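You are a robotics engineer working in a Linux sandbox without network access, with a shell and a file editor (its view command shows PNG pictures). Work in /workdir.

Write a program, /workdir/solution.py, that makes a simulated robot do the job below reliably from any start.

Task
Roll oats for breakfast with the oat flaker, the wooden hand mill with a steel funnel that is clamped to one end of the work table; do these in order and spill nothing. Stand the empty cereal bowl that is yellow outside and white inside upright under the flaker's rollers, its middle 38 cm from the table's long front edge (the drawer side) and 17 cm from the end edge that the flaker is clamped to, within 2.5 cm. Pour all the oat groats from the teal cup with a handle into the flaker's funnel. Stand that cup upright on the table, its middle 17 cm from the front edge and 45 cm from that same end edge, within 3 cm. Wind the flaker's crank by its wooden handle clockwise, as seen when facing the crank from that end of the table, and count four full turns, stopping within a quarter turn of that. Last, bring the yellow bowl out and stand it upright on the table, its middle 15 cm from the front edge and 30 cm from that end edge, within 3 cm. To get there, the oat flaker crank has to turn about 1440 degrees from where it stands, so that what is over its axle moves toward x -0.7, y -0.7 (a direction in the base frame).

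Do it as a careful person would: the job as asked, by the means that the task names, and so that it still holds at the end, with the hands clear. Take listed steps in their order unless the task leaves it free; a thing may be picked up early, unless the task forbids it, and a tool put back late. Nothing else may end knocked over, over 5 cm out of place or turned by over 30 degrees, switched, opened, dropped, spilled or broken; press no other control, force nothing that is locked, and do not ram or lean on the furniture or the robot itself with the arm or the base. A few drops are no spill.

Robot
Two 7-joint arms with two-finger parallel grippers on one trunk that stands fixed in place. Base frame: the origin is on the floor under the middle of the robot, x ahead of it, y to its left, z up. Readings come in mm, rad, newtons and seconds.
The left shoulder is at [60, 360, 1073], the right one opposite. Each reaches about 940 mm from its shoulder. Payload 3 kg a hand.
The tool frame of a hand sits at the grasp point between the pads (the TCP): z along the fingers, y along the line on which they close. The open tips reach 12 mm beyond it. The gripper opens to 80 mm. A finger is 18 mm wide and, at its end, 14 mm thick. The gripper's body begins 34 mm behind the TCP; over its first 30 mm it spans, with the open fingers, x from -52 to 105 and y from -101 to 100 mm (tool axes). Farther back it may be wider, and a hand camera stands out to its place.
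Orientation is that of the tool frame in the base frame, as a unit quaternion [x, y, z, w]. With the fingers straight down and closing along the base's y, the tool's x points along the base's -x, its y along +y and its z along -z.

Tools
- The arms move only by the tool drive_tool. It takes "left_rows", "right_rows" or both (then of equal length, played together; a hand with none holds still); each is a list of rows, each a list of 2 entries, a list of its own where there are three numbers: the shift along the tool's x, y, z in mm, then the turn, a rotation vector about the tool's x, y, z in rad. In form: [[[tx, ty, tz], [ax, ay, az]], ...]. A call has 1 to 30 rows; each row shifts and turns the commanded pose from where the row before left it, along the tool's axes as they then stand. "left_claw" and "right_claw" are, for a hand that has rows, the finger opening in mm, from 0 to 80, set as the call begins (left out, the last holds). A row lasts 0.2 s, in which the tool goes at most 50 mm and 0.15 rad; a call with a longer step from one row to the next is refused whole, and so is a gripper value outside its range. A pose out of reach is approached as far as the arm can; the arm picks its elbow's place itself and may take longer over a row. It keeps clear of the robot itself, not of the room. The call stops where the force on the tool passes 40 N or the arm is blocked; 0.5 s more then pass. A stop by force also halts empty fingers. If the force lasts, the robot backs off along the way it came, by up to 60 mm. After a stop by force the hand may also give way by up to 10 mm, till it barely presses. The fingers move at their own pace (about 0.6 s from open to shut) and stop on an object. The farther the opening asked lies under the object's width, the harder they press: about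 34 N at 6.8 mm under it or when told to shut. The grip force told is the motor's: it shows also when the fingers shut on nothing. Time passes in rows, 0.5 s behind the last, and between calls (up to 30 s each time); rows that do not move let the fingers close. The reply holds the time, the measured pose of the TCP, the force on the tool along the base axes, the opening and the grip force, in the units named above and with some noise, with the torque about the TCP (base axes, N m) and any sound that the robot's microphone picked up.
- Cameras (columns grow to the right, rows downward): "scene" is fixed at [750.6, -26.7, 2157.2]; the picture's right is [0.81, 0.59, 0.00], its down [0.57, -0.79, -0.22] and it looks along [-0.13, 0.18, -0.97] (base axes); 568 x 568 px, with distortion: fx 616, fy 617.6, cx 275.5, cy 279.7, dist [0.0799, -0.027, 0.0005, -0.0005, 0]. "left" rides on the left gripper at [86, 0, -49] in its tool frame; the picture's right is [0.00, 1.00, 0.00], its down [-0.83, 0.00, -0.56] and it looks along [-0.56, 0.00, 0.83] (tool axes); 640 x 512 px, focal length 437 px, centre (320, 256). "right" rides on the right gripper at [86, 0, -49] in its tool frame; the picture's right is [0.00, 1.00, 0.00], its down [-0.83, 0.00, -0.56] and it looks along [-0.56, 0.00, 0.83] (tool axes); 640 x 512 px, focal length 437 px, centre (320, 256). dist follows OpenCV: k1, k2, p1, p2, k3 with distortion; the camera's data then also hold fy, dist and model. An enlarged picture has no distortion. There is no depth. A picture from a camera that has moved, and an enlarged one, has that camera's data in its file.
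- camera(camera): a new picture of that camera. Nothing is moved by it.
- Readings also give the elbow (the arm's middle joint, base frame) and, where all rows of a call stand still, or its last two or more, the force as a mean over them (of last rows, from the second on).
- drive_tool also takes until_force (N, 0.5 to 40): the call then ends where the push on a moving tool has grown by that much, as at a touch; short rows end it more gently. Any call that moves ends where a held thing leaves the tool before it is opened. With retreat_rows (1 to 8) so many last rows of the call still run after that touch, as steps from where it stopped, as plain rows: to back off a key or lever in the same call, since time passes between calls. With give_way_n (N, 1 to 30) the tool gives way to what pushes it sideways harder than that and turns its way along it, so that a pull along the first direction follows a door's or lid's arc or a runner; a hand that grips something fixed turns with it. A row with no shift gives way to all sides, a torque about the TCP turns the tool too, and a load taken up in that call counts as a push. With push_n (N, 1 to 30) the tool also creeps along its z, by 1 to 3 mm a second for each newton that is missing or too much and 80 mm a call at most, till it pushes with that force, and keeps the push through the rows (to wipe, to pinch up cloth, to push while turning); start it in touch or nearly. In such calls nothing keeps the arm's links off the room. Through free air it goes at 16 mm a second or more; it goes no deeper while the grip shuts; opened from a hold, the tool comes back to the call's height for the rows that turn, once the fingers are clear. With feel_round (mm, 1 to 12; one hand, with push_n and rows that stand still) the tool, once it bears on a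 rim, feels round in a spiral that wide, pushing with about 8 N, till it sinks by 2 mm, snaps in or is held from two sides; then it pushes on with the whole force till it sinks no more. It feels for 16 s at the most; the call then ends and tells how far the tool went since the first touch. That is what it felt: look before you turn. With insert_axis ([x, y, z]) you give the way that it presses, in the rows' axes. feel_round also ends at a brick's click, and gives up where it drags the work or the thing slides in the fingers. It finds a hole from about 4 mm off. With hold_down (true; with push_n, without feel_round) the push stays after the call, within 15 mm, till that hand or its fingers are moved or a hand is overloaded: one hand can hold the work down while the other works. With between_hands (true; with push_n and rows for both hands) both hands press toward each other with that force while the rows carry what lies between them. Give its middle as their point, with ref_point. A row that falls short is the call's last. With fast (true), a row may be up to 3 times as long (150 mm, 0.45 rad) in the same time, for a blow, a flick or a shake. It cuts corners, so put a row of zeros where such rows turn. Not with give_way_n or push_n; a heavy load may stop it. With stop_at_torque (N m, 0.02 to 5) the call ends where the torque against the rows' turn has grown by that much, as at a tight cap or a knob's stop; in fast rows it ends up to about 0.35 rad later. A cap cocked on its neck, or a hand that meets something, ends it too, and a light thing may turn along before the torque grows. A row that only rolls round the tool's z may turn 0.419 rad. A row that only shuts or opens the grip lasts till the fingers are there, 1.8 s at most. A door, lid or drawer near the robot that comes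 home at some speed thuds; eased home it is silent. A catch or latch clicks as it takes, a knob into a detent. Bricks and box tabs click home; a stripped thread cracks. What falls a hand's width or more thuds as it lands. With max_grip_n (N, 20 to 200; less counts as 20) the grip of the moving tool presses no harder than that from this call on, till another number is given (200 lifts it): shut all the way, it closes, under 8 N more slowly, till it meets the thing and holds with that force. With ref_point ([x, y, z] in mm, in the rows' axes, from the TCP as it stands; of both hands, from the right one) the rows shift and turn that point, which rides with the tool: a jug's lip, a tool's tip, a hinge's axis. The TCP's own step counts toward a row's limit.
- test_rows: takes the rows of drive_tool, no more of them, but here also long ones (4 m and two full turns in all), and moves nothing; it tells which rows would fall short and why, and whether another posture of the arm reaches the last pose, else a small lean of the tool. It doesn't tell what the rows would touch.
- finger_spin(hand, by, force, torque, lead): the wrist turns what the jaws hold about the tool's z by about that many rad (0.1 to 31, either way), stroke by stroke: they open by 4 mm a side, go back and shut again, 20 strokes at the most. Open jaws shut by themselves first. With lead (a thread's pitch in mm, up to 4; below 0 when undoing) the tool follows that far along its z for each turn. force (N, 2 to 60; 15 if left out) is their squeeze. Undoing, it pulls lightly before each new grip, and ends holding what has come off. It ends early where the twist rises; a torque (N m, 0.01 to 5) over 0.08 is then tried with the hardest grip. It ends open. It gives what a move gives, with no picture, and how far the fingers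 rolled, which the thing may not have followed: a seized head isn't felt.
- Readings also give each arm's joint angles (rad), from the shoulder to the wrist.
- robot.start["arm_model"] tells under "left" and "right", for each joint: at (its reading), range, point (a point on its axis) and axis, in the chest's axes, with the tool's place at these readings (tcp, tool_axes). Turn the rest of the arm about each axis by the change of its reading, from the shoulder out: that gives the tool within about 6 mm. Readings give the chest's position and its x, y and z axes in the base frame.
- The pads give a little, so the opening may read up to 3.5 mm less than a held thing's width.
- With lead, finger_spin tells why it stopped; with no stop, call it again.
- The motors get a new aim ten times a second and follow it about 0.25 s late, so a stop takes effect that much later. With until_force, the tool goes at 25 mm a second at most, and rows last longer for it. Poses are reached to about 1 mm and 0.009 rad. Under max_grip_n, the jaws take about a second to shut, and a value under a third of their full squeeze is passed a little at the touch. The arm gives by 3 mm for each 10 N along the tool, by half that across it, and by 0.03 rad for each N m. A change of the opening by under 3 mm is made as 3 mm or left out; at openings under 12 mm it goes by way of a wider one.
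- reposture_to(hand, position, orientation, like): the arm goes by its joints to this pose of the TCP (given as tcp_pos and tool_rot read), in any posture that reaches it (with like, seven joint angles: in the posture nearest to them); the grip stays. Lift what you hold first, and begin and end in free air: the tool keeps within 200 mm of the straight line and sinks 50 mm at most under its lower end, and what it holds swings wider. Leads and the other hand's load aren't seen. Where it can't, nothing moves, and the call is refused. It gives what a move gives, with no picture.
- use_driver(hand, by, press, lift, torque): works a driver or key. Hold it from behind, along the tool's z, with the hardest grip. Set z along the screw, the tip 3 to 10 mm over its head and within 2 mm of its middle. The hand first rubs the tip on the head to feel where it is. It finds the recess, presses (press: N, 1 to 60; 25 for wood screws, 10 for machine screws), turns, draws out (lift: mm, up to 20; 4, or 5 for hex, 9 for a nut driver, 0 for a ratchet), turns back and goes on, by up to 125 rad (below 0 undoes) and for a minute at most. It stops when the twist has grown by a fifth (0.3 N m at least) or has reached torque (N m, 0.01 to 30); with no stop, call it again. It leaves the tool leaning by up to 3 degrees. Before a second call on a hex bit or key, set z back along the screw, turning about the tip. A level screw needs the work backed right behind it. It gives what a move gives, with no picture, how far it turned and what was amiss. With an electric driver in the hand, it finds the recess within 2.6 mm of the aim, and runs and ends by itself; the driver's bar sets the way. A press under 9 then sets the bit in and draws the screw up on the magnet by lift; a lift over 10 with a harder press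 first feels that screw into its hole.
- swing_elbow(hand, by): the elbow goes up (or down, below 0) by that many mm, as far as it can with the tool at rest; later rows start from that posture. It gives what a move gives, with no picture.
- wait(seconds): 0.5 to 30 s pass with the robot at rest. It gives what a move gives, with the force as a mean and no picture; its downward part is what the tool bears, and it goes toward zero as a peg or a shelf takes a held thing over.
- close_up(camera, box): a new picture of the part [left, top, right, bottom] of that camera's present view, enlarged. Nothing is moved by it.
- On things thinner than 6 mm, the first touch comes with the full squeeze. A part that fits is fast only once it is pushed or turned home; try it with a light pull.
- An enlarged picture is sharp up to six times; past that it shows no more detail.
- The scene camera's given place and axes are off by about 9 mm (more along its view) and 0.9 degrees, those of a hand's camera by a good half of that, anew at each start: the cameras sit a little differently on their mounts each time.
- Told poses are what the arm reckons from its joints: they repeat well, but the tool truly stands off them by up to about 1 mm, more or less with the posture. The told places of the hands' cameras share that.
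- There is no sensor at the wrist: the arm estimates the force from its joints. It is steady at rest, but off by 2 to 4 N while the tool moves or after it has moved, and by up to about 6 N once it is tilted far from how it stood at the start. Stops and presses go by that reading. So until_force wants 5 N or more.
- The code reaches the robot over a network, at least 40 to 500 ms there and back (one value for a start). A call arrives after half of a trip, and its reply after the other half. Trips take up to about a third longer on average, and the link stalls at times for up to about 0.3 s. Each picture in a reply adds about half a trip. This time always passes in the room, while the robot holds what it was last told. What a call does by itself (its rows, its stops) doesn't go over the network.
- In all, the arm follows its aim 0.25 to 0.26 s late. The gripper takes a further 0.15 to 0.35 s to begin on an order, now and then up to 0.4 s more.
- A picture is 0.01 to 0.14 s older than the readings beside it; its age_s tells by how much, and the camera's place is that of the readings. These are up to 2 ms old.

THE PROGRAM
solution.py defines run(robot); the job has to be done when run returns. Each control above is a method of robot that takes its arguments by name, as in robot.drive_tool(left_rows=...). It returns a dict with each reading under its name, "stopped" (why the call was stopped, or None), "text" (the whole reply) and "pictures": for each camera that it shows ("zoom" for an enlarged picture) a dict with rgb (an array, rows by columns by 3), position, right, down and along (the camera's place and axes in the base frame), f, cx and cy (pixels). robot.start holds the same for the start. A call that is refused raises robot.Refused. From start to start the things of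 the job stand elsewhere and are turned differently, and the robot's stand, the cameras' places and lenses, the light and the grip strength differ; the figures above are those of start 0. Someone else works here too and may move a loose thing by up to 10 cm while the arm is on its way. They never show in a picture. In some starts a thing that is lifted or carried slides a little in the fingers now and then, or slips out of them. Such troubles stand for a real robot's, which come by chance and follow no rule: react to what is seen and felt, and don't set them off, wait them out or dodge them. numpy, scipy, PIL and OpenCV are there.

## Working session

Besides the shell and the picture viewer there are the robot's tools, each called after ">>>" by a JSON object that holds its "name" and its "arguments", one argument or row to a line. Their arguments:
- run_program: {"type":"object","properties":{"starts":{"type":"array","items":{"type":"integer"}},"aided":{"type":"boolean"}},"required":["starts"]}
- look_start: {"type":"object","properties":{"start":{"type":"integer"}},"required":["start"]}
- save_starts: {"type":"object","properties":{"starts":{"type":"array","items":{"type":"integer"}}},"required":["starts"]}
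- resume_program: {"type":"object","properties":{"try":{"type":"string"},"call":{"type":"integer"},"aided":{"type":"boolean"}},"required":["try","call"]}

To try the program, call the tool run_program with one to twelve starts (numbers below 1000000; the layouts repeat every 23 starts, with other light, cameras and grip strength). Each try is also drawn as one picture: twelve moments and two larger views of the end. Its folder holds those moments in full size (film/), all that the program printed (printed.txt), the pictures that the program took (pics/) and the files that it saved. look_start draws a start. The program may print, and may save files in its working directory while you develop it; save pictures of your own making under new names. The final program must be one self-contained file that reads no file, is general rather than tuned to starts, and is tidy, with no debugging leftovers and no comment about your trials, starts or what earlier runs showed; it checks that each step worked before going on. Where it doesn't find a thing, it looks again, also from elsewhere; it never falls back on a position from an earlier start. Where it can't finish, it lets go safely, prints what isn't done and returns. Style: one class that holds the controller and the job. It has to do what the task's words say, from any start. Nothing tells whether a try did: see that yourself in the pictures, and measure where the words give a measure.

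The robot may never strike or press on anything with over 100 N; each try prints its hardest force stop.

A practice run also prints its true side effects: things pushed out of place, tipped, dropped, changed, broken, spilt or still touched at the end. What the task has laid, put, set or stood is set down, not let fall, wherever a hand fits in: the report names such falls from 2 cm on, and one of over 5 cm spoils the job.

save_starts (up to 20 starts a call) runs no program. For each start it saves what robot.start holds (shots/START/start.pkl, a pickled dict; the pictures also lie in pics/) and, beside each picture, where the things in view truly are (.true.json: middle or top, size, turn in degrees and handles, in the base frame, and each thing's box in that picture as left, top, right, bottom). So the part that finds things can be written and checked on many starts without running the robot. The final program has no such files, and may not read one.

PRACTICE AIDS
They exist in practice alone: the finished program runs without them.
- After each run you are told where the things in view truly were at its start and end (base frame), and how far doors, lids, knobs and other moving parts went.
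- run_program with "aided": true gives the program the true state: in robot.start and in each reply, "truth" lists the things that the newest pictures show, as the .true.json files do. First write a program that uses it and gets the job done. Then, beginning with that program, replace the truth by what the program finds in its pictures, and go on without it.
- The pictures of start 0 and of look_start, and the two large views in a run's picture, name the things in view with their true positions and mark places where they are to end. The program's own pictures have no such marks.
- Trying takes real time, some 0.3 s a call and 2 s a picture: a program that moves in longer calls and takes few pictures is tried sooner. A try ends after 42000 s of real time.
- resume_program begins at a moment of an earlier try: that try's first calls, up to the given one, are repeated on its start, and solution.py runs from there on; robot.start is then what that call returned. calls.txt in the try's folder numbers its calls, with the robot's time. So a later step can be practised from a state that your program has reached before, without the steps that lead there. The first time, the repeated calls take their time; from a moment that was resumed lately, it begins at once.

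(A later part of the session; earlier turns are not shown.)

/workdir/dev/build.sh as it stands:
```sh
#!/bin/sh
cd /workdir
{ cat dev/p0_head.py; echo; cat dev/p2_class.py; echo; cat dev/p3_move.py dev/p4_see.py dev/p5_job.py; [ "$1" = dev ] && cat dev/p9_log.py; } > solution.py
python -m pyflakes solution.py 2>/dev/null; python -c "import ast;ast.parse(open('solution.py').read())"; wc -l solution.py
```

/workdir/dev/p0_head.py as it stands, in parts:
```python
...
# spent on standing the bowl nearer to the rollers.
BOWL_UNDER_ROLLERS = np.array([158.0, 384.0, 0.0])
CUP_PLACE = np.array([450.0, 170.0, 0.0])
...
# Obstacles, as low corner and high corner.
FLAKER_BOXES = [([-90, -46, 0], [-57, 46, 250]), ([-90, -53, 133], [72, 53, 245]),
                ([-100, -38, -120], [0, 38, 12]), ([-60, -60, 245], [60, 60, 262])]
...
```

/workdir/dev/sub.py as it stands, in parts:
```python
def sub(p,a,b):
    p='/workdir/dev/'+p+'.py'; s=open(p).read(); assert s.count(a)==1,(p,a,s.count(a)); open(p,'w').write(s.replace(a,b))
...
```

```bash
cd /workdir; cat dev/off12.py; cat dev/sub.py; cat dev/brief.py; ls runs | tail -30; ls shots | head -50
```

```text
import sys; A=sys.argv[1:]; sys.argv=sys.argv[:1]
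exec(open('/workdir/dev/off1.py').read())
def desc(p):
    if not p: return '      -       '
    p=p[0]; T=inv(p['grip']); lean=np.arcsin(T[2,0]/np.cos(BOWL_WALL_SLANT))/DEG
    return '%.2f lean%2.0f z%3.0f'%(p['cost'],lean,(p['carry'][1]@p['grip'])[2,3])
for s in map(int,A):
    o=mk(s); out=f'{s:2d}'; b=o.things['bowl']; c0=o.things['cup']
    for h in HANDS:
        t=time.time(); o.things['bowl']=b; o.things['cup']=c0
        out+=f' | {h} in '+desc(o.plan_carry(o.plan_pick(h,'bowl'),'bowl',spots_at('bowl',BOWL_UNDER_ROLLERS)))+' %.0fs'%(time.time()-t)
        o.things['cup']=shift(CUP_PLACE)@turn(UP,90*DEG)
        for off in ([0,0,0],[-6,3,0]):
            o.things['bowl']=shift(BOWL_UNDER_ROLLERS+off)@turn(UP,off[1]*DEG)
            out+=' out '+desc(o.plan_carry(o.plan_pick(h,'bowl'),'bowl',spots_at('bowl',BOWL_PLACE)))
    print(out,flush=True)
def sub(p,a,b):
    p='/workdir/dev/'+p+'.py'; s=open(p).read(); assert s.count(a)==1,(p,a,s.count(a)); open(p,'w').write(s.replace(a,b))
def between(p,a,b,new):
    p='/workdir/dev/'+p+'.py'; s=open(p).read(); i=s.index(a); j=s.index(b,i) if b else len(s); open(p,'w').write(s[:i]+new+s[j:])
import sys,re,glob,numpy as np
# anomalies of runs
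for d in sorted(glob.glob('/workdir/runs/'+sys.argv[1]+'_*'),key=lambda d:int(d.split('start')[-1])):
    L=open(d+'/dev.txt').read().split('\n'); print('==',d.split('/')[-1],L[-2]); mx={}
    for l in L:
        m=re.search(r'TRUE(\(old\))? \[(.*?)\] h(\S+) t(\S+) ERR \[(.*?)\]',l)
        if m:
            e=np.array(m[5].split(),float); tilt=float(m[4]); w=l.split()
            key=w[2]+' '+(w[3] if w[2]=='held' else 'scene' if w[3]=='scene' else 'hand')
            if not m[1]: mx[key]=max(mx.get(key,0),round(float(np.linalg.norm(e)),1))
            if ' False ' in l or (not m[1] and np.linalg.norm(e)>(14 if 'scene' in key else 7)) or tilt>7: print('  ',l[:170])
        elif re.search('False|SLID|LOST|MOVED|POSTURE|REFUSED|TRAVEL|SHORT|NOT|stops so|None|left the|fell|thud|sound|heard|Stopped',l) or ('groats' in l and not l.endswith('0.000')): print('  ',l[:210])
    print('   max',mx, 'plans',[' '.join(l.split()[3:6]).replace("'",'').replace('(','').replace(',','') for l in L if ' plan ' in l])
010_start6
010_start7
010_start8
010_start9
011_start0
012_start12
012_start13
012_start15
012_start16
012_start17
012_start18
012_start19
012_start20
012_start21
012_start22
012_start7
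012_start9
013_start23
013_start24
013_start25
013_start26
013_start27
013_start28
013_start29
013_start30
013_start31
013_start32
013_start33
013_start34
014_start1
0
1
10
11
12
13
14
15
16
17
18
19
2
20
21
22
23
24
25
26
27
28
29
3
30
31
32
33
34
35
36
37
38
39
4
5
6
7
8
9
```

```bash
cd /workdir; python - <<'E'
exec(open('dev/sub.py').read())
sub('p0_head','([-90, -53, 133], [72, 53, 245])','([-90, -50, 135], [66, 50, 245])')
sub('p0_head','[158.0, 384.0, 0.0]','[159.0, 384.0, 0.0]')
E
sh dev/build.sh dev
export OMP_NUM_THREADS=1
(python dev/off12.py 0 1 2 3 4 5 6 7 8 9 10 11 > /tmp/a.txt 2>&1 &) ; python dev/off12.py 12 13 14 15 16 17 18 19 20 21 22 > /tmp/b.txt 2>&1; sleep 30; cat /tmp/a.txt /tmp/b.txt
```

```text
1394 solution.py
 0 | right in 1.47 lean50 z 35 4s out 2.09 lean50 z 35 out 2.79 lean50 z 35 | left in 1.45 lean50 z 35 4s out 2.01 lean50 z 35 out 2.84 lean50 z 35
 1 | right in 1.52 lean40 z 35 4s out 0.84 lean40 z 35 out 1.45 lean50 z 35 | left in 0.80 lean40 z 35 4s out 0.99 lean40 z 35 out 1.64 lean40 z 35
 2 | right in 0.88 lean40 z 35 4s out 0.84 lean40 z 35 out 1.45 lean50 z 35 | left in 1.41 lean50 z 35 4s out 1.93 lean40 z 35 out 2.56 lean50 z 35
 3 | right in 2.48 lean40 z 35 3s out 0.82 lean40 z 35 out 1.44 lean50 z 35 | left in 1.42 lean50 z 35 4s out 1.94 lean40 z 35 out 2.70 lean50 z 35
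 4 | right in 0.87 lean40 z 35 4s out 1.01 lean40 z 35 out 1.68 lean40 z 35 | left in       -        3s out       -        out       -       
 5 | right in 0.66 lean40 z 35 4s out 0.82 lean40 z 35 out 1.44 lean50 z 35 | left in 1.32 lean40 z 35 4s out 1.94 lean40 z 35 out 2.69 lean50 z 35
 6 | right in 0.69 lean40 z 35 4s out 0.84 lean40 z 35 out 1.45 lean50 z 35 | left in       -        4s out       -        out       -       
 7 | right in 0.67 lean40 z 35 4s out 0.84 lean40 z 35 out 1.45 lean50 z 35 | left in 0.80 lean40 z 35 4s out 0.99 lean40 z 35 out 1.64 lean40 z 35
 8 | right in 0.97 lean40 z 35 4s out 0.84 lean40 z 35 out 1.45 lean50 z 35 | left in 0.90 lean40 z 35 4s out 0.99 lean40 z 35 out 1.64 lean40 z 35
 9 | right in 1.68 lean40 z 35 3s out 0.84 lean40 z 35 out 1.45 lean50 z 35 | left in 1.49 lean40 z 35 4s out 0.99 lean40 z 35 out 1.64 lean40 z 35
10 | right in 0.77 lean40 z 35 4s out 1.01 lean40 z 35 out 1.69 lean40 z 35 | left in       -        3s out       -        out       -       
11 | right in 0.87 lean40 z 35 4s out 0.82 lean40 z 35 out 1.43 lean50 z 35 | left in 2.04 lean40 z 35 4s out 2.97 lean50 z 35 out       -       
12 | right in 0.67 lean40 z 35 4s out 0.86 lean40 z 35 out 1.48 lean50 z 35 | left in 2.08 lean40 z 35 4s out 2.97 lean50 z 35 out       -       
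13 | right in 0.67 lean40 z 35 4s out 0.84 lean40 z 35 out 1.45 lean50 z 35 | left in 0.81 lean40 z 35 4s out 0.99 lean40 z 35 out 1.64 lean40 z 35
14 | right in 1.36 lean40 z 35 3s out 1.73 lean50 z 35 out 2.64 lean50 z 35 | left in 0.97 lean40 z 35 4s out 1.11 lean40 z 35 out 2.17 lean40 z 35
15 | right in 1.32 lean40 z 35 3s out 0.84 lean40 z 35 out 1.46 lean50 z 35 | left in 1.19 lean40 z 35 4s out 1.00 lean40 z 35 out 1.65 lean40 z 35
16 | right in 0.68 lean40 z 35 4s out 0.86 lean40 z 35 out 1.48 lean50 z 35 | left in 0.78 lean40 z 35 4s out 0.99 lean40 z 35 out 1.64 lean40 z 35
17 | right in 0.59 lean40 z 35 3s out 0.84 lean40 z 35 out 1.45 lean50 z 35 | left in 0.80 lean40 z 35 4s out 0.99 lean40 z 35 out 1.64 lean40 z 35
18 | right in 0.71 lean40 z 35 4s out 1.04 lean40 z 35 out 1.55 lean50 z 35 | left in 1.25 lean40 z 35 4s out 1.96 lean50 z 35 out 2.60 lean50 z 35
19 | right in 0.62 lean40 z 35 4s out 0.86 lean40 z 35 out 1.48 lean50 z 35 | left in 2.08 lean40 z 35 4s out 2.97 lean50 z 35 out       -       
20 | right in 0.68 lean40 z 35 4s out 1.04 lean40 z 35 out 1.55 lean50 z 35 | left in 1.23 lean40 z 35 4s out 1.96 lean50 z 35 out 2.60 lean50 z 35
21 | right in 0.72 lean40 z 35 4s out 0.84 lean40 z 35 out 1.45 lean50 z 35 | left in 1.31 lean40 z 35 4s out 1.93 lean40 z 35 out 2.56 lean50 z 35
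22 | right in 1.64 lean40 z 35 3s out 0.82 lean40 z 35 out 1.43 lean50 z 35 | left in 2.33 lean40 z 35 3s out 2.97 lean50 z 35 out       -       
```

>>> {"name": "run_program", "arguments": {
  "starts": [46,47,49,50,60,48,55,57,64,68,69,72],
  "aided": true
}}

```text
start 46: the program ran to its end; ended at 522 s after 256 calls; force stops 0; side effects: none; picture: runs/015_start46/film.png
truly, at the start (base frame, mm): cereal bowl middle [597.0, 35.0, 930.0], turned 152.0 degrees; work table top [1365.0, -332.0, 900.0], turned -45.0 degrees; groat scoop middle [715.0, -176.0, 935.0], turned -135.0 degrees; oat flaker hopper middle [750.0, 283.0, 1171.0], turned -135.0 degrees; oat flaker crank middle [652.0, 379.0, 1014.0], turned to 0.0 degrees (shut 0.0, open 360.0)
truly, at the end (base frame, mm): cereal bowl middle [726.0, -48.0, 930.0], turned 160.0 degrees; groat scoop middle [856.0, -147.0, 935.0], turned 133.0 degrees; oat flaker hopper middle [750.0, 283.0, 1171.0], turned -135.0 degrees; oat flaker crank middle [652.0, 379.0, 1014.0], turned to 1440.3 degrees (shut 0.0, open 360.0)
truly, parts that move: oat flaker crank turns from 0 (shut) to 360 (open) degrees: 0 at the start, 0 to 1440.3 on the way, 1440.3 at the end; left work table drawer slides from 0 (shut) to 429 (open) mm: 0 at the start, 0 to 0 on the way, 0 at the end
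Done: the oats are rolled, and the cup and the bowl stand at their places.

start 47: the program ran to its end; ended at 441 s after 232 calls; force stops 0; side effects: none; picture: runs/015_start47/film.png
truly, at the start (base frame, mm): cereal bowl middle [422.0, -84.0, 930.0], turned 42.0 degrees; work table top [1188.0, -438.0, 900.0], turned -45.0 degrees; groat scoop middle [521.0, -164.0, 935.0], turned -135.0 degrees; oat flaker hopper middle [573.0, 177.0, 1171.0], turned -135.0 degrees; oat flaker crank middle [475.0, 273.0, 1014.0], turned to 0.0 degrees (shut 0.0, open 360.0)
truly, at the end (base frame, mm): cereal bowl middle [552.0, -155.0, 930.0], turned 47.0 degrees; groat scoop middle [678.0, -235.0, 935.0], turned -105.0 degrees; oat flaker hopper middle [573.0, 177.0, 1171.0], turned -135.0 degrees; oat flaker crank middle [475.0, 273.0, 1014.0], turned to 1440.6 degrees (shut 0.0, open 360.0)
truly, parts that move: oat flaker crank turns from 0 (shut) to 360 (open) degrees: 0 at the start, 0 to 1440.6 on the way, 1440.6 at the end; left work table drawer slides from 0 (shut) to 429 (open) mm: 0 at the start, 0 to 0 on the way, 0 at the end
Done: the oats are rolled, and the cup and the bowl stand at their places.

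start 49: the program ran to its end; ended at 487 s after 248 calls; force stops 0; side effects: none; picture: runs/015_start49/film.png
truly, at the start (base frame, mm): cereal bowl middle [415.0, -46.0, 930.0], turned -126.0 degrees; groat scoop middle [473.0, -222.0, 935.0], turned -135.0 degrees; oat flaker hopper middle [573.0, 106.0, 1171.0], turned -135.0 degrees; oat flaker crank middle [475.0, 202.0, 1014.0], turned to 0.0 degrees (shut 0.0, open 360.0)
truly, at the end (base frame, mm): cereal bowl middle [553.0, -227.0, 930.0], turned -152.0 degrees; work table top [1188.0, -509.0, 900.0], turned -45.0 degrees; groat scoop middle [682.0, -309.0, 935.0], turned -145.0 degrees; oat flaker hopper middle [573.0, 106.0, 1171.0], turned -135.0 degrees; oat flaker crank middle [475.0, 202.0, 1014.0], turned to 1440.1 degrees (shut 0.0, open 360.0)
truly, parts that move: oat flaker crank turns from 0 (shut) to 360 (open) degrees: 0 at the start, 0 to 1440.1 on the way, 1440.1 at the end; left work table drawer slides from 0 (shut) to 429 (open) mm: 0 at the start, 0 to 0 on the way, 0 at the end
Done: the oats are rolled, and the cup and the bowl stand at their places.

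start 50: the program ran to its end; ended at 494 s after 274 calls; force stops 0; side effects: none; picture: runs/015_start50/film.png
truly, at the start (base frame, mm): cereal bowl middle [680.0, -88.0, 930.0], turned 132.0 degrees; work table top [1400.0, -509.0, 900.0], turned -45.0 degrees; groat scoop middle [845.0, -359.0, 935.0], turned -135.0 degrees; oat flaker hopper middle [785.0, 106.0, 1171.0], turned -135.0 degrees; oat flaker crank middle [687.0, 202.0, 1014.0], turned to 0.0 degrees (shut 0.0, open 360.0)
truly, at the end (base frame, mm): cereal bowl middle [760.0, -225.0, 930.0], turned 104.0 degrees; work table top [1400.0, -509.0, 900.0], turned -45.0 degrees; groat scoop middle [892.0, -318.0, 935.0], turned 176.0 degrees; oat flaker hopper middle [785.0, 106.0, 1171.0], turned -135.0 degrees; oat flaker crank middle [687.0, 202.0, 1014.0], turned to 1439.5 degrees (shut 0.0, open 360.0)
truly, parts that move: oat flaker crank turns from 0 (shut) to 360 (open) degrees: 0 at the start, 0 to 1439.5 on the way, 1439.5 at the end; left work table drawer slides from 0 (shut) to 429 (open) mm: 0 at the start, 0 to 0 on the way, 0 at the end
Done: the oats are rolled, and the cup and the bowl stand at their places.

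start 60: the program ran to its end; ended at 472 s after 260 calls; force stops 0; side effects: none; picture: runs/015_start60/film.png
truly, at the start (base frame, mm): cereal bowl middle [655.0, 109.0, 930.0], turned 153.0 degrees; work table top [1329.0, -297.0, 900.0], turned -45.0 degrees; groat scoop middle [794.0, 17.0, 935.0], turned -135.0 degrees; oat flaker hopper middle [714.0, 318.0, 1171.0], turned -135.0 degrees; oat flaker crank middle [616.0, 414.0, 1014.0], turned to 0.0 degrees (shut 0.0, open 360.0)
truly, at the end (base frame, mm): cereal bowl middle [693.0, -17.0, 930.0], turned 120.0 degrees; work table top [1329.0, -297.0, 900.0], turned -45.0 degrees; groat scoop middle [825.0, -110.0, 935.0], turned 154.0 degrees; oat flaker hopper middle [714.0, 318.0, 1171.0], turned -135.0 degrees; oat flaker crank middle [618.0, 416.0, 1014.0], turned to 1441.8 degrees (shut 0.0, open 360.0)
truly, parts that move: oat flaker crank turns from 0 (shut) to 360 (open) degrees: 0 at the start, 0 to 1441.8 on the way, 1441.8 at the end; left work table drawer slides from 0 (shut) to 429 (open) mm: 0 at the start, 0 to 0 on the way, 0 at the end
Done: the oats are rolled, and the cup and the bowl stand at their places.

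start 48: the program ran to its end; ended at 399 s after 229 calls; force stops 0; side effects: none; picture: runs/015_start48/film.png
truly, at the start (base frame, mm): cereal bowl middle [491.0, 18.0, 930.0], turned 115.0 degrees; work table top [1259.0, -438.0, 900.0], turned -45.0 degrees; groat scoop middle [674.0, -358.0, 935.0], turned -135.0 degrees; oat flaker hopper middle [643.0, 177.0, 1171.0], turned -135.0 degrees; oat flaker crank middle [546.0, 273.0, 1014.0], turned to 0.0 degrees (shut 0.0, open 360.0)
truly, at the end (base frame, mm): cereal bowl middle [619.0, -154.0, 930.0], turned 97.0 degrees; groat scoop middle [750.0, -240.0, 935.0], turned -126.0 degrees; oat flaker hopper middle [643.0, 177.0, 1171.0], turned -135.0 degrees; oat flaker crank middle [547.0, 274.0, 1014.0], turned to 1441.2 degrees (shut 0.0, open 360.0)
truly, parts that move: oat flaker crank turns from 0 (shut) to 360 (open) degrees: 0 at the start, 0 to 1441.2 on the way, 1441.2 at the end; left work table drawer slides from 0 (shut) to 429 (open) mm: 0 at the start, 0 to 0 on the way, 0 at the end
Done: the oats are rolled, and the cup and the bowl stand at their places.

start 55: the program ran to its end; ended at 397 s after 232 calls; force stops 0; side effects: none; picture: runs/015_start55/film.png
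truly, at the start (base frame, mm): cereal bowl middle [377.0, -23.0, 930.0], turned -135.0 degrees; work table top [1188.0, -438.0, 900.0], turned -45.0 degrees; groat scoop middle [587.0, -70.0, 935.0], turned -135.0 degrees; oat flaker hopper middle [573.0, 177.0, 1171.0], turned -135.0 degrees; oat flaker crank middle [475.0, 273.0, 1014.0], turned to 0.0 degrees (shut 0.0, open 360.0)
truly, at the end (base frame, mm): cereal bowl middle [546.0, -154.0, 930.0], turned -161.0 degrees; groat scoop middle [673.0, -238.0, 935.0], turned -107.0 degrees; oat flaker hopper middle [573.0, 177.0, 1171.0], turned -135.0 degrees; oat flaker crank middle [474.0, 273.0, 1014.0], turned to 1439.4 degrees (shut 0.0, open 360.0)
truly, parts that move: oat flaker crank turns from 0 (shut) to 360 (open) degrees: 0 at the start, 0 to 1439.4 on the way, 1439.4 at the end; left work table drawer slides from 0 (shut) to 429 (open) mm: 0 at the start, 0 to 0 on the way, 0 at the end
Done: the oats are rolled, and the cup and the bowl stand at their places.

start 57: the program ran to its end; ended at 448 s after 250 calls; force stops 0; side effects: none; picture: runs/015_start57/film.png
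truly, at the start (base frame, mm): cereal bowl middle [505.0, -85.0, 930.0], turned 26.0 degrees; work table top [1259.0, -509.0, 900.0], turned -45.0 degrees; groat scoop middle [751.0, -162.0, 935.0], turned -135.0 degrees; oat flaker hopper middle [643.0, 106.0, 1171.0], turned -135.0 degrees; oat flaker crank middle [546.0, 202.0, 1014.0], turned to 0.0 degrees (shut 0.0, open 360.0)
truly, at the end (base frame, mm): cereal bowl middle [625.0, -226.0, 930.0], turned -9.0 degrees; groat scoop middle [754.0, -314.0, 935.0], turned -163.0 degrees; oat flaker hopper middle [643.0, 106.0, 1171.0], turned -135.0 degrees; oat flaker crank middle [547.0, 203.0, 1014.0], turned to 1441.4 degrees (shut 0.0, open 360.0)
truly, parts that move: oat flaker crank turns from 0 (shut) to 360 (open) degrees: 0 at the start, 0 to 1441.4 on the way, 1441.4 at the end; left work table drawer slides from 0 (shut) to 429 (open) mm: 0 at the start, 0 to 0 on the way, 0 at the end
Done: the oats are rolled, and the cup and the bowl stand at their places.

start 64: the program ran to its end; ended at 495 s after 258 calls; force stops 0; side effects: none; picture: runs/015_start64/film.png
truly, at the start (base frame, mm): cereal bowl middle [548.0, -8.0, 930.0], turned -59.0 degrees; work table top [1329.0, -368.0, 900.0], turned -45.0 degrees; groat scoop middle [716.0, -260.0, 935.0], turned -135.0 degrees; oat flaker hopper middle [714.0, 247.0, 1171.0], turned -135.0 degrees; oat flaker crank middle [616.0, 344.0, 1014.0], turned to 0.0 degrees (shut 0.0, open 360.0)
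truly, at the end (base frame, mm): cereal bowl middle [694.0, -88.0, 930.0], turned -90.0 degrees; groat scoop middle [821.0, -181.0, 935.0], turned 150.0 degrees; oat flaker hopper middle [714.0, 247.0, 1171.0], turned -135.0 degrees; oat flaker crank middle [616.0, 343.0, 1014.0], turned to 1439.0 degrees (shut 0.0, open 360.0)
truly, parts that move: oat flaker crank turns from 0 (shut) to 360 (open) degrees: 0 at the start, 0 to 1439 on the way, 1439 at the end; left work table drawer slides from 0 (shut) to 429 (open) mm: 0 at the start, 0 to 0 on the way, 0 at the end
Done: the oats are rolled, and the cup and the bowl stand at their places.

start 68: the program ran to its end; ended at 494 s after 251 calls; force stops 0; side effects: none; picture: runs/015_start68/film.png
truly, at the start (base frame, mm): cereal bowl middle [585.0, -176.0, 930.0], turned -131.0 degrees; work table top [1259.0, -509.0, 900.0], turned -45.0 degrees; groat scoop middle [731.0, -106.0, 935.0], turned -135.0 degrees; oat flaker hopper middle [643.0, 106.0, 1171.0], turned -135.0 degrees; oat flaker crank middle [546.0, 202.0, 1014.0], turned to 0.0 degrees (shut 0.0, open 360.0)
truly, at the end (base frame, mm): cereal bowl middle [619.0, -222.0, 930.0], turned -154.0 degrees; work table top [1259.0, -509.0, 900.0], turned -45.0 degrees; groat scoop middle [748.0, -309.0, 935.0], turned -126.0 degrees; oat flaker hopper middle [643.0, 106.0, 1171.0], turned -135.0 degrees; oat flaker crank middle [547.0, 203.0, 1014.0], turned to 1441.2 degrees (shut 0.0, open 360.0)
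truly, parts that move: oat flaker crank turns from 0 (shut) to 360 (open) degrees: 0 at the start, 0 to 1441.2 on the way, 1441.2 at the end; left work table drawer slides from 0 (shut) to 429 (open) mm: 0 at the start, 0 to 0 on the way, 0 at the end
Done: the oats are rolled, and the cup and the bowl stand at their places.

start 69: the program ran to its end; ended at 515 s after 278 calls; force stops 0; side effects: none; picture: runs/015_start69/film.png
truly, at the start (base frame, mm): cereal bowl middle [597.0, 35.0, 930.0], turned 152.0 degrees; work table top [1365.0, -332.0, 900.0], turned -45.0 degrees; groat scoop middle [715.0, -176.0, 935.0], turned -135.0 degrees; oat flaker hopper middle [750.0, 283.0, 1171.0], turned -135.0 degrees; oat flaker crank middle [652.0, 379.0, 1014.0], turned to 0.0 degrees (shut 0.0, open 360.0)
truly, at the end (base frame, mm): cereal bowl middle [725.0, -47.0, 930.0], turned 166.0 degrees; groat scoop middle [864.0, -145.0, 935.0], turned 157.0 degrees; oat flaker hopper middle [750.0, 283.0, 1171.0], turned -135.0 degrees; oat flaker crank middle [653.0, 381.0, 1014.0], turned to 1442.1 degrees (shut 0.0, open 360.0)
truly, parts that move: oat flaker crank turns from 0 (shut) to 360 (open) degrees: 0 at the start, 0 to 1442.1 on the way, 1442.1 at the end; left work table drawer slides from 0 (shut) to 429 (open) mm: 0 at the start, 0 to 0 on the way, 0 at the end
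Done: the oats are rolled, and the cup and the bowl stand at their places.

start 72: the program ran to its end; ended at 533 s after 245 calls; force stops 0; side effects: none; picture: runs/015_start72/film.png
truly, at the start (base frame, mm): cereal bowl middle [415.0, -46.0, 930.0], turned -126.0 degrees; work table top [1188.0, -509.0, 900.0], turned -45.0 degrees; groat scoop middle [473.0, -222.0, 935.0], turned -135.0 degrees; oat flaker hopper middle [573.0, 106.0, 1171.0], turned -135.0 degrees; oat flaker crank middle [475.0, 202.0, 1014.0], turned to 0.0 degrees (shut 0.0, open 360.0)
truly, at the end (base frame, mm): cereal bowl middle [553.0, -228.0, 930.0], turned -151.0 degrees; groat scoop middle [680.0, -311.0, 935.0], turned -147.0 degrees; oat flaker hopper middle [573.0, 106.0, 1171.0], turned -135.0 degrees; oat flaker crank middle [475.0, 203.0, 1014.0], turned to 1440.5 degrees (shut 0.0, open 360.0)
truly, parts that move: oat flaker crank turns from 0 (shut) to 360 (open) degrees: 0 at the start, 0 to 1440.5 on the way, 1440.5 at the end; left work table drawer slides from 0 (shut) to 429 (open) mm: 0 at the start, 0 to 0 on the way, 0 at the end
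Done: the oats are rolled, and the cup and the bowl stand at their places.
```

```bash
cd /workdir; python dev/brief.py 015; cat runs/015_start46/dev.txt | cut -c1-190 | head -150
```

```text
== 015_start46 #256 t518 end 1505s real
   max {'sight scene': 5.2, 'sight hand': 2.6, 'held bowl': 3.7, 'held cup': 2.0} plans ['transfer right 1.47', 'pour left 10.92', 'transfer right 2.57', 'pour left 3.96', 'wind left 3.55', 'transfer right 2.17']
== 015_start47 #232 t437 end 1304s real
   max {'sight scene': 5.8, 'sight hand': 5.0, 'held bowl': 2.9, 'held cup': 3.8} plans ['transfer right 1.82', 'pour right 3.08', 'wind left 6.75', 'transfer right 0.81']
== 015_start48 #229 t396 end 1220s real
   max {'sight scene': 5.8, 'sight hand': 4.4, 'held bowl': 6.3, 'held cup': 2.5} plans ['transfer right 0.86', 'pour right 3.15', 'wind left 3.88', 'transfer right 1.23']
== 015_start49 #248 t484 end 1377s real
      #78 reposture_to REFUSED it found no way there; nothing moved
   #78 t150 POSTURE right [1.51, 0.35, -0.11, 1.66, -1.4, 1.52, -2.93] [1.52, 0.61, -0.14, 1.73, -1.39, 1.43, -2.61] [1.51, 0.35, -0.11, 1.66, -1.4, 1.52, -2.93]
   #78 t150 TRAVEL right False 0.32 wind
      #88 reposture_to REFUSED it found no way there; nothing moved
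   #88 t170 POSTURE right [0.87, 0.44, 0.67, 1.54, -1.49, 1.72, -3.22] [0.91, 0.67, 0.61, 1.67, -1.58, 1.67, -2.89] [0.87, 0.44, 0.67, 1.54, -1.49, 1.72, -3.22]
   #88 t170 TRAVEL right False 0.33 wind
   #219 t432 MOVE SHORT withdraw right [4.8 4.1 6.1] [-3.1, 1.7, -0.9] w 49.8
   max {} plans ['transfer right 2.9', 'pour right 3.47', 'wind right 5.99', 'wind right 6.16', 'wind right 6.94', 'transfer right 1.39']
== 015_start50 #274 t491 end 1447s real
   #246 t450 MOVE SHORT withdraw left [-0.1  1.9  4.9] [-1.0, 0.4, -0.6] w 50.5
   max {'sight scene': 7.6, 'sight hand': 4.5, 'held bowl': 3.5, 'held cup': 3.1} plans ['transfer right 0.89', 'pour right 5.93', 'transfer right 3.15', 'pour left 4.57', 'transfer right 0.24', 'wind left 3.52', 'transfer right 1.23']
== 015_start55 #232 t394 end 1190s real
   max {'sight scene': 9.4, 'sight hand': 4.6, 'held bowl': 6.9, 'held cup': 3.9} plans ['transfer right 1.94', 'pour right 3.27', 'wind left 6.6', 'transfer right 0.72']
== 015_start57 #250 t445 end 1379s real
   max {'sight scene': 7.3, 'sight hand': 3.0, 'held bowl': 3.8, 'held cup': 2.6} plans ['transfer right 0.84', 'pour right 6.23', 'transfer right 2.86', 'pour right 3.3', 'wind left 4.2', 'transfer right 0.5']
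== 015_start60 #260 t469 end 1387s real
      #103 reposture_to REFUSED it found no way there; nothing moved
   #103 t191 POSTURE left [-0.75, -0.05, 0.34, 1.69, 0.7, 2.03, -0.29] [-1.27, 0.49, 0.71, 1.69, 1.39, 2.06, 0.02] [-0.75, -0.05, 0.34, 1.69, 0.7, 2.03, -0.29]
   #103 t191 TRAVEL left False 1.09 wind
   max {'sight scene': 4.9, 'sight hand': 6.3, 'held bowl': 4.2, 'held cup': 5.2} plans ['transfer right 1.28', 'pour left 5.72', 'transfer right 2.43', 'pour left 2.62', 'wind left 3.64', 'wind left 3.68', 'transfer right 1.67']
== 015_start64 #258 t492 end 1443s real
      #102 reposture_to REFUSED it found no way there; nothing moved
   #102 t201 POSTURE left [-0.71, -0.12, 0.33, 1.79, 0.73, 2.0, -0.33] [-1.27, 0.35, 0.76, 1.87, 1.46, 2.01, -0.06] [-0.71, -0.12, 0.33, 1.79, 0.73, 2.0, -0.33]
   #102 t201 TRAVEL left False 1.08 wind
   max {'sight scene': 7.2, 'sight hand': 5.7, 'held bowl': 4.0, 'held cup': 6.3} plans ['transfer right 0.68', 'pour right 9.5', 'transfer right 5.61', 'pour left 5.28', 'wind left 3.65', 'wind left 3.74', 'transfer right 1.5']
== 015_start68 #251 t491 end 1474s real
   max {'sight scene': 7.2, 'sight hand': 6.9, 'held bowl': 4.4, 'held cup': 4.4} plans ['transfer right 1.77', 'pour right 6.53', 'transfer right 2.92', 'pour right 3.29', 'wind left 4.24', 'transfer right 1.05']
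== 015_start69 #278 t512 end 1473s real
   #33 t52 held bowl carried w5.7 (159.4,383.7,34.4 h-30 t0.3)  TRUE [158.7 383.7  55. ] h-6 t9 ERR [1.2 0.9 8.6]
   max {'sight scene': 4.8, 'sight hand': 4.9, 'held bowl': 8.7, 'held cup': 4.2} plans ['transfer right 1.39', 'pour left 10.78', 'transfer right 2.58', 'pour left 4.2', 'transfer right 0.22', 'wind left 3.55', 'transfer right 1.86']
== 015_start72 #245 t529 end 1533s real
   #77 t163 TRAVEL right False 2.00 wind
      #83 reposture_to REFUSED it found no way there; nothing moved
   #83 t176 POSTURE right [0.88, 0.43, 0.67, 1.54, -1.49, 1.71, -3.22] [0.91, 0.67, 0.61, 1.67, -1.58, 1.67, -2.89] [0.88, 0.43, 0.67, 1.54, -1.49, 1.71, -3.22]
   #83 t176 TRAVEL right False 0.33 wind
   #214 t471 MOVE SHORT withdraw right [6.9 4.8 5.9] [-0.3, -0.1, 1.0] w 50.0
   max {'sight scene': 7.9, 'sight hand': 6.3, 'held bowl': 4.8, 'held cup': 3.9} plans ['transfer right 2.83', 'pour right 3.21', 'wind right 6.0', 'wind right 6.17', 'wind right 6.94', 'transfer right 1.24']
#6 t5 funnel scene [(0.81, [108.0, 508.0]), (0.37, [196.0, 748.0]), (0.31, [-136.0, 80.0])]
#11 t15 funnel left [(0.93, [84.0, 406.0])]
#13 t18 funnel scene [(0.81, [76.0, 394.0]), (0.24, [124.0, 470.0])]
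#16 t23 adjust 5 {'table': 0.88, 'flaker': 0.96, 'hand': 0.99} [410.8  56.1 900.6] -44.78 [ 79.  398.5   0. ] TABLE ERR [ 0.9 -0.3  0.6] 0.22 FLAKER ERR [-1.7 -1.6  0.6]
#18 t26 adjust 6 {'table': 0.89, 'flaker': 0.9, 'hand': 0.99} [410.5  56.3 900.2] -44.83 [ 79.2 398.9   0. ] TABLE ERR [ 0.5 -0.4  0.2] 0.17 FLAKER ERR [-1.5 -1.2  0.2]
#20 t30 sight scene bowl True 0.97 (145.5,119.0,0.0 h0 t0.0)  TRUE [147.4 116.5  30. ] h17 t0 ERR [-1.8  2.6 -0. ]
#20 t30 sight scene cup True 0.92 (375.5,29.5,0.0 h90 t0.0)  TRUE [380.1  50.7  35. ] h90 t0 ERR [-4.2  3.   0.2]
#20 t30 plan transfer ('right', 1.47, '(159.0,384.0,0.0 h-30 t0.0)') 5s
#25 t42 sight right bowl True 0.98 (147.5,116.0,0.0 h0 t0.0)  TRUE [147.4 116.5  30. ] h17 t0 ERR [ 0.2 -0.4 -0. ]
#27 t44 sight right bowl True 1.00 (147.0,116.0,0.0 h0 t0.0)  TRUE [147.4 116.5  30. ] h17 t0 ERR [-0.3 -0.4 -0. ]
#29 t49 grasp right bowl True 6.1 43.5 [-0.2, -0.1, 4.3]
#31 t51 held bowl lifted w5.9 (147.0,114.5,32.2 h0 t1.0)  TRUE [144.6 115.   61. ] h20 t3 ERR [2.5 0.1 1.1]
#33 t55 held bowl carried w5.9 (158.6,383.8,34.3 h-30 t0.1)  TRUE [156.6 384.4  63. ] h-10 t3 ERR [ 1.4 -0.6  1.3]
#33 t55 lower w5.9
   #34 t59.2 drive_tool stopped in row 14 (right hand): the force on the tool changed by as much as was asked; the commanded pose now lies on the row's line, as far along as the tool got
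#34 t59 move short lower right [ 0.7  0.1 21.8] [-0.3, -1.9, 1.2] w 5.9
#34 t59 release z2.3 
#37 t63 sight right bowl True 0.99 (157.2,383.1,0.0 h-30 t0.0)  TRUE [155.9 383.7  30. ] h-10 t0 ERR [ 0.6 -0.6 -0. ]
#40 t69 sight scene bowl True 0.76 (158.5,382.5,0.0 h0 t0.0)  TRUE [155.9 383.7  30. ] h-10 t0 ERR [ 2.  -1.2 -0. ]
#40 t69 sight scene cup True 0.93 (375.5,29.5,0.0 h90 t0.0)  TRUE [380.1  50.7  35. ] h90 t0 ERR [-4.2  3.   0.2]
#41 t69 sight scene bowl True 0.76 (158.5,382.5,0.0 h0 t0.0)  TRUE [155.9 383.7  30. ] h-10 t0 ERR [ 2.  -1.2 -0. ]
#41 t69 sight scene cup True 0.93 (375.5,29.5,0.0 h90 t0.0)  TRUE [380.1  50.7  35. ] h90 t0 ERR [-4.2  3.   0.2]
#41 t69 plan pour ('left', 10.92, '(120.0,105.0,0.0 h90 t0.0)') 5s
#41 t69 plan transfer ('right', 2.57, '(300.0,195.0,0.0 h30 t0.0)') 2s
#46 t90 sight right cup True 0.92 (377.0,28.0,0.0 h86 t0.0)  TRUE [380.1  50.7  35. ] h90 t0 ERR [-1.1  1.5  0.2]
#48 t93 sight right cup True 0.87 (378.0,28.5,0.0 h90 t0.0)  TRUE [380.1  50.7  35. ] h90 t0 ERR [-1.7  2.   0.2]
#50 t99 grasp right cup True 67.3 44.0 [-1.6, 0.7, 3.2]
#52 t100 held cup lifted w67.3 (377.6,28.3,34.1 h90 t0.1)  TRUE [379.4  51.4  70. ] h90 t0 ERR [-1.4  1.2 -0.8]
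#54 t104 held cup carried w67.3 (300.6,194.5,35.8 h30 t0.2)  TRUE [320.  205.5  71. ] h30 t0 ERR [0.7 1.3 0.1]
#54 t104 lower w67.3
   #55 t108.8 drive_tool stopped in row 16 (right hand): the force on the tool changed by as much as was asked; the commanded pose now lies on the row's line, as far along as the tool got
#55 t109 move short lower right [ 0.3  0.  19.8] [-0.6, 3.5, -0.1] w 67.3
#55 t109 release z-0.2 
#58 t113 sight right cup True 0.92 (298.9,193.1,0.0 h28 t0.0)  TRUE [320.  205.5  35. ] h30 t0 ERR [-0.5 -0.9  0.2]
#61 t118 sight scene bowl True 0.76 (158.5,382.5,0.0 h0 t0.0)  TRUE [155.9 383.7  30. ] h-10 t0 ERR [ 2.  -1.2 -0. ]
#61 t118 sight scene cup True 0.81 (298.5,194.0,0.0 h28 t0.0)  TRUE [320.  205.5  35. ] h30 t0 ERR [-0.8  0.1  0.2]
#61 t118 plan pour ('left', 3.96, '(440.0,170.0,0.0 h0 t0.0)') 5s
#66 t133 sight left cup True 0.94 (300.9,193.6,0.0 h32 t0.0)  TRUE [320.  205.5  35. ] h30 t0 ERR [0.7 1.1 0.2]
#68 t135 sight left cup True 0.98 (300.4,193.6,0.0 h32 t0.0)  TRUE [320.  205.5  35. ] h30 t0 ERR [0.2 1.1 0.2]
#70 t141 grasp left cup True 67.6 44.3 [-2.6, -2.3, -0.8]
#73 t143 held cup lifted w67.6 (300.0,193.8,34.8 h32 t0.1)  TRUE [319.3 206.3  70. ] h30 t0 ERR [ 0.5  0.7 -0. ]
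#74 t143 slide 0.2 
#75 t143 held cup slide w67.6 (300.0,193.8,34.8 h32 t0.1)  TRUE [319.3 206.3  70. ] h30 t0 ERR [ 0.5  0.7 -0. ]
#78 t150 slide 0.5 
#79 t150 held cup slide w67.6 (73.4,354.6,328.5 h47 t0.3)  TRUE [ 88.7 370.3 364. ] h45 t0 ERR [ 0.2  1.3 -0.3]
#85 t171 groats 0.000
#86 t176 tip_out True
#88 t184 held cup carried w67.5 (436.9,169.2,32.4 h-0 t0.4)  TRUE [460.  170.2  68. ] h-2 t1 ERR [ 0.7 -0.1 -0.6]
#88 t184 lower w67.5
   #89 t187.7 drive_tool stopped in row 14 (left hand): the force on the tool changed by as much as was asked; the commanded pose now lies on the row's line, as far along as the tool got
#89 t188 move short lower left [-2.4 -0.4 19.9] [-1.7, -2.2, -1.5] w 67.5
#89 t188 release z-0.1 
#92 t191 sight left cup True 1.00 (437.9,169.7,0.0 h-0 t0.0)  TRUE [459.3 170.9  35. ] h-2 t0 ERR [ 2.1 -0.3  0.2]
#96 t198 sight scene bowl True 0.78 (158.5,382.5,0.0 h0 t0.0)  TRUE [155.9 383.7  30. ] h-10 t0 ERR [ 2.  -1.2 -0. ]
#96 t198 sight scene cup True 1.00 (434.0,170.5,0.0 h-0 t0.0)  TRUE [459.3 170.9  35. ] h-2 t0 ERR [-1.8  0.5  0.2]
#98 t202 crank seen left 2.0 0.90 0.0
#100 t205 sight scene bowl True 0.78 (158.5,382.5,0.0 h0 t0.0)  TRUE [155.9 383.7  30. ] h-10 t0 ERR [ 2.  -1.2 -0. ]
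#100 t205 sight scene cup True 1.00 (434.0,170.5,0.0 h-0 t0.0)  TRUE [459.3 170.9  35. ] h-2 t0 ERR [-1.8  0.5  0.2]
#100 t205 plan wind ('left', 3.55, array([-105.,   45.])) 1s
#111 t231 stroke True 63.3 27.0 off [0.6 2.6 1.3] F [  6.    6.9 -19.1] w 27.0 bowl 0.82 (158.7,382.6,0.0
#116 t242 stroke True 123.5 27.3 off [0.2 0.6 0.9] F [  0.6  -0.3 -11.6] w 27.4 bowl 0.85 (156.2,383.1,0.0
#121 t253 stroke True 181.1 27.4 off [-0.8  4.  -0.2] F [ 3.   9.3 -3.4] w 27.4 bowl 0.85 (156.7,383.6,0.0
#126 t262 stroke True 239.1 27.5 off [0.2 2.2 2.8] F [1.5 4.9 4.5] w 27.4 bowl 0.83 (158.7,382.6,0.0
#131 t272 stroke True 298.0 27.3 off [ 0.2 -1.9  1.3] F [ 0.2 -6.   3.3] w 27.3 bowl 0.83 (158.7,382.6,0.0
#136 t282 stroke True 357.1 27.3 off [ 0.5 -1.9 -0.5] F [-2.  -6.1 -0.6] w 27.3 bowl 0.84 (156.7,383.6,0.0
#141 t293 stroke True 415.8 27.3 off [ 0.9 -1.1 -2.6] F [  0.8  -2.5 -14.4] w 27.2 bowl 0.85 (158.7,382.6,0.0
#146 t302 stroke True 476.7 27.4 off [ 0.2 -1.1  0.5] F [  0.1  -2.5 -15.9] w 27.5 bowl 0.85 (158.7,382.6,0.0
#151 t313 stroke True 536.0 27.4 off [-0.2  1.7 -1.7] F [ 4.   7.8 -7.8] w 27.3 bowl 0.85 (158.7,382.6,0.0
#156 t322 stroke True 595.3 27.2 off [0.2 1.3 1.4] F [3.2 6.  1.7] w 27.0 bowl 0.83 (158.7,382.6,0.0
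#161 t332 stroke True 654.3 27.2 off [ 0.6 -2.3  1.6] F [4.2 0.1 5.2] w 27.2 bowl 0.83 (158.7,382.6,0.0
#166 t343 stroke True 712.8 27.3 off [ 0.3 -3.8 -0.9] F [-0.3 -6.4 -0.6] w 27.4 bowl 0.84 (156.7,383.6,0.0
#171 t353 stroke True 772.7 27.2 off [ 0.4 -0.7 -1.4] F [  3.9   0.5 -17. ] w 27.4 bowl 0.85 (156.7,383.6,0.0
#176 t362 stroke True 833.5 27.4 off [ 0.2 -0.4 -0.2] F [  1.3   0.  -16.5] w 27.3 bowl 0.85 (156.7,383.6,0.0
#181 t373 stroke True 892.6 27.4 off [-0.5  2.8 -2.1] F [ 4.2 10.7 -7.9] w 27.5 bowl 0.85 (156.7,383.6,0.0
#186 t383 stroke True 951.9 27.3 off [-0.4  2.2  2.1] F [3.6 7.6 0.2] w 27.3 bowl 0.83 (158.7,382.6,0.0
#191 t393 stroke True 1011.8 27.2 off [ 0.1 -1.6  1.8] F [-0.1 -4.9  3.2] w 27.2 bowl 0.83 (158.7,382.6,0.0
#196 t403 stroke True 1071.4 27.4 off [ 0.  -3.3 -0.5] F [-1.8 -6.3 -0.6] w 27.4 bowl 0.84 (156.7,383.6,0.0
#201 t414 stroke True 1131.7 27.4 off [ 0.2 -0.9 -2.5] F [ -0.2  -1.2 -14.4] w 27.5 bowl 0.84 (156.7,383.6,0.0
#206 t423 stroke True 1194.1 27.3 off [ 0.5 -0.7  0.3] F [  2.8  -2.6 -17.3] w 27.4 bowl 0.85 (156.7,383.6,0.0
#211 t434 stroke True 1253.9 27.4 off [-0.2  3.6 -1.7] F [ 6.  12.5 -8.7] w 27.5 bowl 0.85 (156.7,383.6,0.0
#216 t444 stroke True 1315.0 27.3 off [-0.3  1.8  2.2] F [ 2.1  6.6 -1.3] w 27.2 bowl 0.84 (156.7,383.6,0.0
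#221 t454 stroke True 1377.3 27.2 off [ 0.4 -2.1  1.2] F [ 1.7 -4.   2.8] w 27.2 bowl 0.83 (158.7,382.6,0.0
#226 t464 stroke True 1440.1 27.4 off [ 0.1 -3.3 -1.2] F [-1.8 -6.5 -1.3] w 27.4 bowl 0.84 (156.7,383.6,0.0
#232 t476 crank seen left 1443.1 0.90 1440.3
#234 t479 sight scene bowl True 0.77 (158.5,382.5,0.0 h0 t0.0)  TRUE [155.9 383.7  30. ] h-10 t0 ERR [ 2.  -1.2 -0. ]
#234 t479 sight scene cup True 1.00 (434.0,170.5,0.0 h-0 t0.0)  TRUE [459.3 170.9  35. ] h-2 t0 ERR [-1.8  0.5  0.2]
#235 t479 sight scene bowl True 0.77 (158.5,382.5,0.0 h0 t0.0)  TRUE [155.9 383.7  30. ] h-10 t0 ERR [ 2.  -1.2 -0. ]
#235 t479 sight scene cup True 1.00 (434.0,170.5,0.0 h-0 t0.0)  TRUE [459.3 170.9  35. ] h-2 t0 ERR [-1.8  0.5  0.2]
#235 t479 plan transfer ('right', 2.17, '(300.0,150.0,0.0 h0 t0.0)') 1s
#239 t491 sight right bowl True 0.99 (156.7,383.6,0.0 h-30 t0.0)  TRUE [155.9 383.7  30. ] h-10 t0 ERR [ 0.1 -0.1 -0. ]
#241 t493 sight right bowl True 0.99 (156.2,383.6,0.0 h-30 t0.0)  TRUE [155.9 383.7  30. ] h-10 t0 ERR [-0.4 -0.1 -0. ]
#243 t499 grasp right bowl True 5.7 44.3 [-2.9, -4.1, 6.0]
#245 t500 held bowl lifted w5.4 (154.7,381.7,30.9 h-30 t0.9)  TRUE [151. 383.  59.] h-5 t5 ERR [ 3.2 -0.7  1.8]
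#247 t505 held bowl carried w5.3 (300.6,149.9,34.8 h0 t0.3)  TRUE [297.3 150.4  63. ] h25 t4 ERR [3.2 0.1 1.8]
#247 t505 lower w5.3
   #248 t509.1 drive_tool stopped in row 13 (right hand): the force on the tool changed by as much as was asked; the commanded pose now lies on the row's line, as far along as the tool got
#248 t509 move short lower right [-0.7  0.7 23.7] [-1.5, -2.1, -0.2] w 5.4
#248 t509 release z3.6 
#251 t513 sight right bowl True 0.96 (297.4,148.2,0.0 h0 t0.0)  TRUE [297.3 149.   30. ] h25 t0 ERR [ 0.1 -0.3 -0. ]
#254 t518 sight scene bowl True 0.92 (294.5,150.0,0.0 h0 t0.0)  TRUE [297.3 149.   30. ] h25 t0 ERR [-2.8  1.5 -0. ]
#254 t518 sight scene cup True 1.00 (433.5,170.0,0.0 h-0 t0.0)  TRUE [459.3 170.9  35. ] h-2 t0 ERR [-2.3 -0.   0.2]
#255 t518 sight scene bowl True 0.92 (294.5,150.0,0.0 h0 t0.0)  TRUE [297.3 149.   30. ] h25 t0 ERR [-2.8  1.5 -0. ]
#255 t518 sight scene cup True 1.00 (434.0,170.0,0.0 h-0 t0.0)  TRUE [459.3 170.9  35. ] h-2 t0 ERR [-1.8 -0.   0.2]
#256 t518 sight scene bowl True 0.92 (294.5,150.0,0.0 h0 t0.0)  TRUE [297.3 149.   30. ] h25 t0 ERR [-2.8  1.5 -0. ]
#256 t518 sight scene cup True 1.00 (434.0,170.0,0.0 h-0 t0.0)  TRUE [459.3 170.9  35. ] h-2 t0 ERR [-1.8 -0.   0.2]
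#256 t518 end 1505s real
```

```bash
cd /workdir; ls runs/015_start69 runs/015_start69/film; cat runs/015_start69/printed.txt; head -20 runs/015_start69/calls.txt | cut -c1-200; grep -n "held bowl\|release" runs/015_start69/dev.txt | cut -c1-170; cat dev/p9_log.py | head -60
```

```text
runs/015_start69:
calls.txt
dev.txt
film
film.png
log.pkl
pics
printed.txt
solution.py

runs/015_start69/film:
00_0s.png
01_42s.png
02_80s.png
03_141s.png
04_206s.png
05_267s.png
06_323s.png
07_360s.png
08_399s.png
09_455s.png
10_498s.png
11_515s.png
Done: the oats are rolled, and the cup and the bowl stand at their places.
1 1.9 s drive_tool
2 2.0 s camera
3 2.5 s camera
4 4.5 s drive_tool
5 4.7 s camera
6 5.1 s camera
7 7.3 s reposture_to
8 9.1 s reposture_to
9 11.4 s reposture_to
10 13.6 s reposture_to
11 13.8 s camera
12 16.2 s reposture_to
13 16.4 s camera
14 18.9 s reposture_to
15 19.0 s camera
16 22.0 s reposture_to
17 24.6 s reposture_to
18 24.8 s camera
19 27.6 s reposture_to
20 27.8 s camera
12:#31 t48 held bowl lifted w5.9 (145.4,113.7,33.2 h0 t0.8)  TRUE [144.6 115.   61. ] h20 t3 ERR [ 2.1 -0.2  1.4]
13:#33 t52 held bowl carried w5.7 (159.4,383.7,34.4 h-30 t0.3)  TRUE [158.7 383.7  55. ] h-6 t9 ERR [1.2 0.9 8.6]
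21:#36 t59 release z5.3 
37:#57 t103 release z0.2 
56:#91 t174 release z0.1 
69:#111 t209 release z-0.3 
110:#266 t494 held bowl lifted w4.1 (158.6,383.2,32.5 h-30 t0.7)  TRUE [154.5 385.2  59. ] h1 t5 ERR [ 4.7 -0.8  2.7]
111:#268 t498 held bowl carried w4.1 (299.2,149.8,34.7 h0 t0.1)  TRUE [296.6 149.7  61. ] h31 t5 ERR [3.7 1.4 2.9]
117:#270 t503 release z0.9 


# ======== dev logging ========
import pickle, sys, time, copy, traceback
np.set_printoptions(suppress=True, precision=1, linewidth=250)
LOG = []
def dprint(*a): LOG.append(' '.join(map(str, a)))
class Proxy:
    def __init__(s, robot):
        s.r = robot; s.start = robot.start; s.Refused = robot.Refused; s.n = 0; s.truth = {}; s.fresh = set(); s.take(robot.start); s.log = []
        s.T = None
        if 'work table' in s.truth:
            s.T = shift(s.truth['work table']['top']) @ turn(UP, -45 * DEG) @ shift([-950, -400, 0])
    def take(s, rep):
        if rep.get('truth') and rep.get('pictures'):
            s.fresh = set()
            for t in rep['truth']: s.truth[t['name']] = t; s.fresh.add(t['name'])
    def __getattr__(s, name):
        f = getattr(s.r, name)
        def call(**k):
            s.n += 1
            try: rep = f(**k)
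            except s.Refused as e:
                dprint(f'   #{s.n} {name} REFUSED {e}'); raise
            s.take(rep)
            s.log.append((s.n, name, k, {a: b for a, b in rep.items() if a not in ('pictures', 'text')}))
            extra = [l for l in rep['text'].split('\n') if not l.startswith(('left', 'right', 'chest', 'time', 'stops so far'))] if name in ('drive_tool', 'reposture_to', 'wait') else []
            if extra: dprint(f"   #{s.n} t{rep.get('time_s')} {name}", ' | '.join(extra)[:230])
            return rep
        return call
def pose_s(P):
    return '(%.1f,%.1f,%.1f h%.0f t%.1f)' % (*P[:3, 3], heading(P[:, 0]) / DEG, np.arccos(min(P[2, 2], 1)) / DEG)
class Dev(OatRoller):
    snaps = []; depth = 0
    def tru(s, kind, P):
        R = s.robot; name = {'bowl': 'cereal bowl', 'cup': 'groat scoop'}[kind]
        if R.T is None or name not in R.truth: return ''
        t = R.truth[name]; c = apply(inv(R.T), np.array(t['centre'], float))
        mine = apply(inv(R.T) @ s.table @ P, np.array([23.5, 0, 35]) if kind == 'cup' else np.array([0, 0, 29.8]))
        return f" TRUE{'' if name in R.fresh else '(old)'} {c} h{wrap((t['yaw'] + 225) * DEG) / DEG:.0f} t{t['tilt']} ERR {mine - c}"
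    def say(s, *a):
        dprint(f"#{s.robot.n} t{s.state['time_s']:.0f}", *a)
    def view(s, name, picture=None):
        given = picture is not None
        picture = picture or s.robot.camera(camera=name)['pictures'][name]
        v = super().view(name, picture)
        d = {k: copy.deepcopy(x) for k, x in s.__dict__.items() if k in ('table', 'flaker', 'mounts', 'things', 'held', 'crank_angle', 'command')}
        d['state'] = {k: x for k, x in s.state.items() if k not in ('pictures', 'text', 'arm_model', 'truth')}
        s.snaps.append(dict(given=given, n=s.robot.n, name=name, by=[sys._getframe(i).f_code.co_name for i in range(1, 5)], self=d, truth=dict(s.robot.truth), fresh=set(s.robot.fresh),
                            picture={k: x for k, x in picture.items() if k != 'rgb'}))
        return v
    def adjust(s, views):
        r = super().adjust(views); out = ''
        if s.robot.T is not None:
            E = inv(s.robot.T) @ s.table; out = f'TABLE ERR {E[:3, 3]} {heading(E[:, 0]) / DEG:.2f} FLAKER ERR {apply(E, s.flaker) - FLAKER_SEAT}'
        s.say('adjust', len(views), {k: round(float(x), 2) for k, x in r.items()}, s.table[:3, 3], '%.2f' % (heading(s.table[:, 0]) / DEG), s.flaker, out); return r
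    def find_funnel(s, *a):
        r = super().find_funnel(*a); s.say('funnel', a[0]['name'], [(round(float(q), 2), p[:2].tolist()) for q, p in r]); return r
    def search(s, view, kind, *a):
        P, q = super().search(view, kind, *a); s.q = q; s.P = P; return P, q
```

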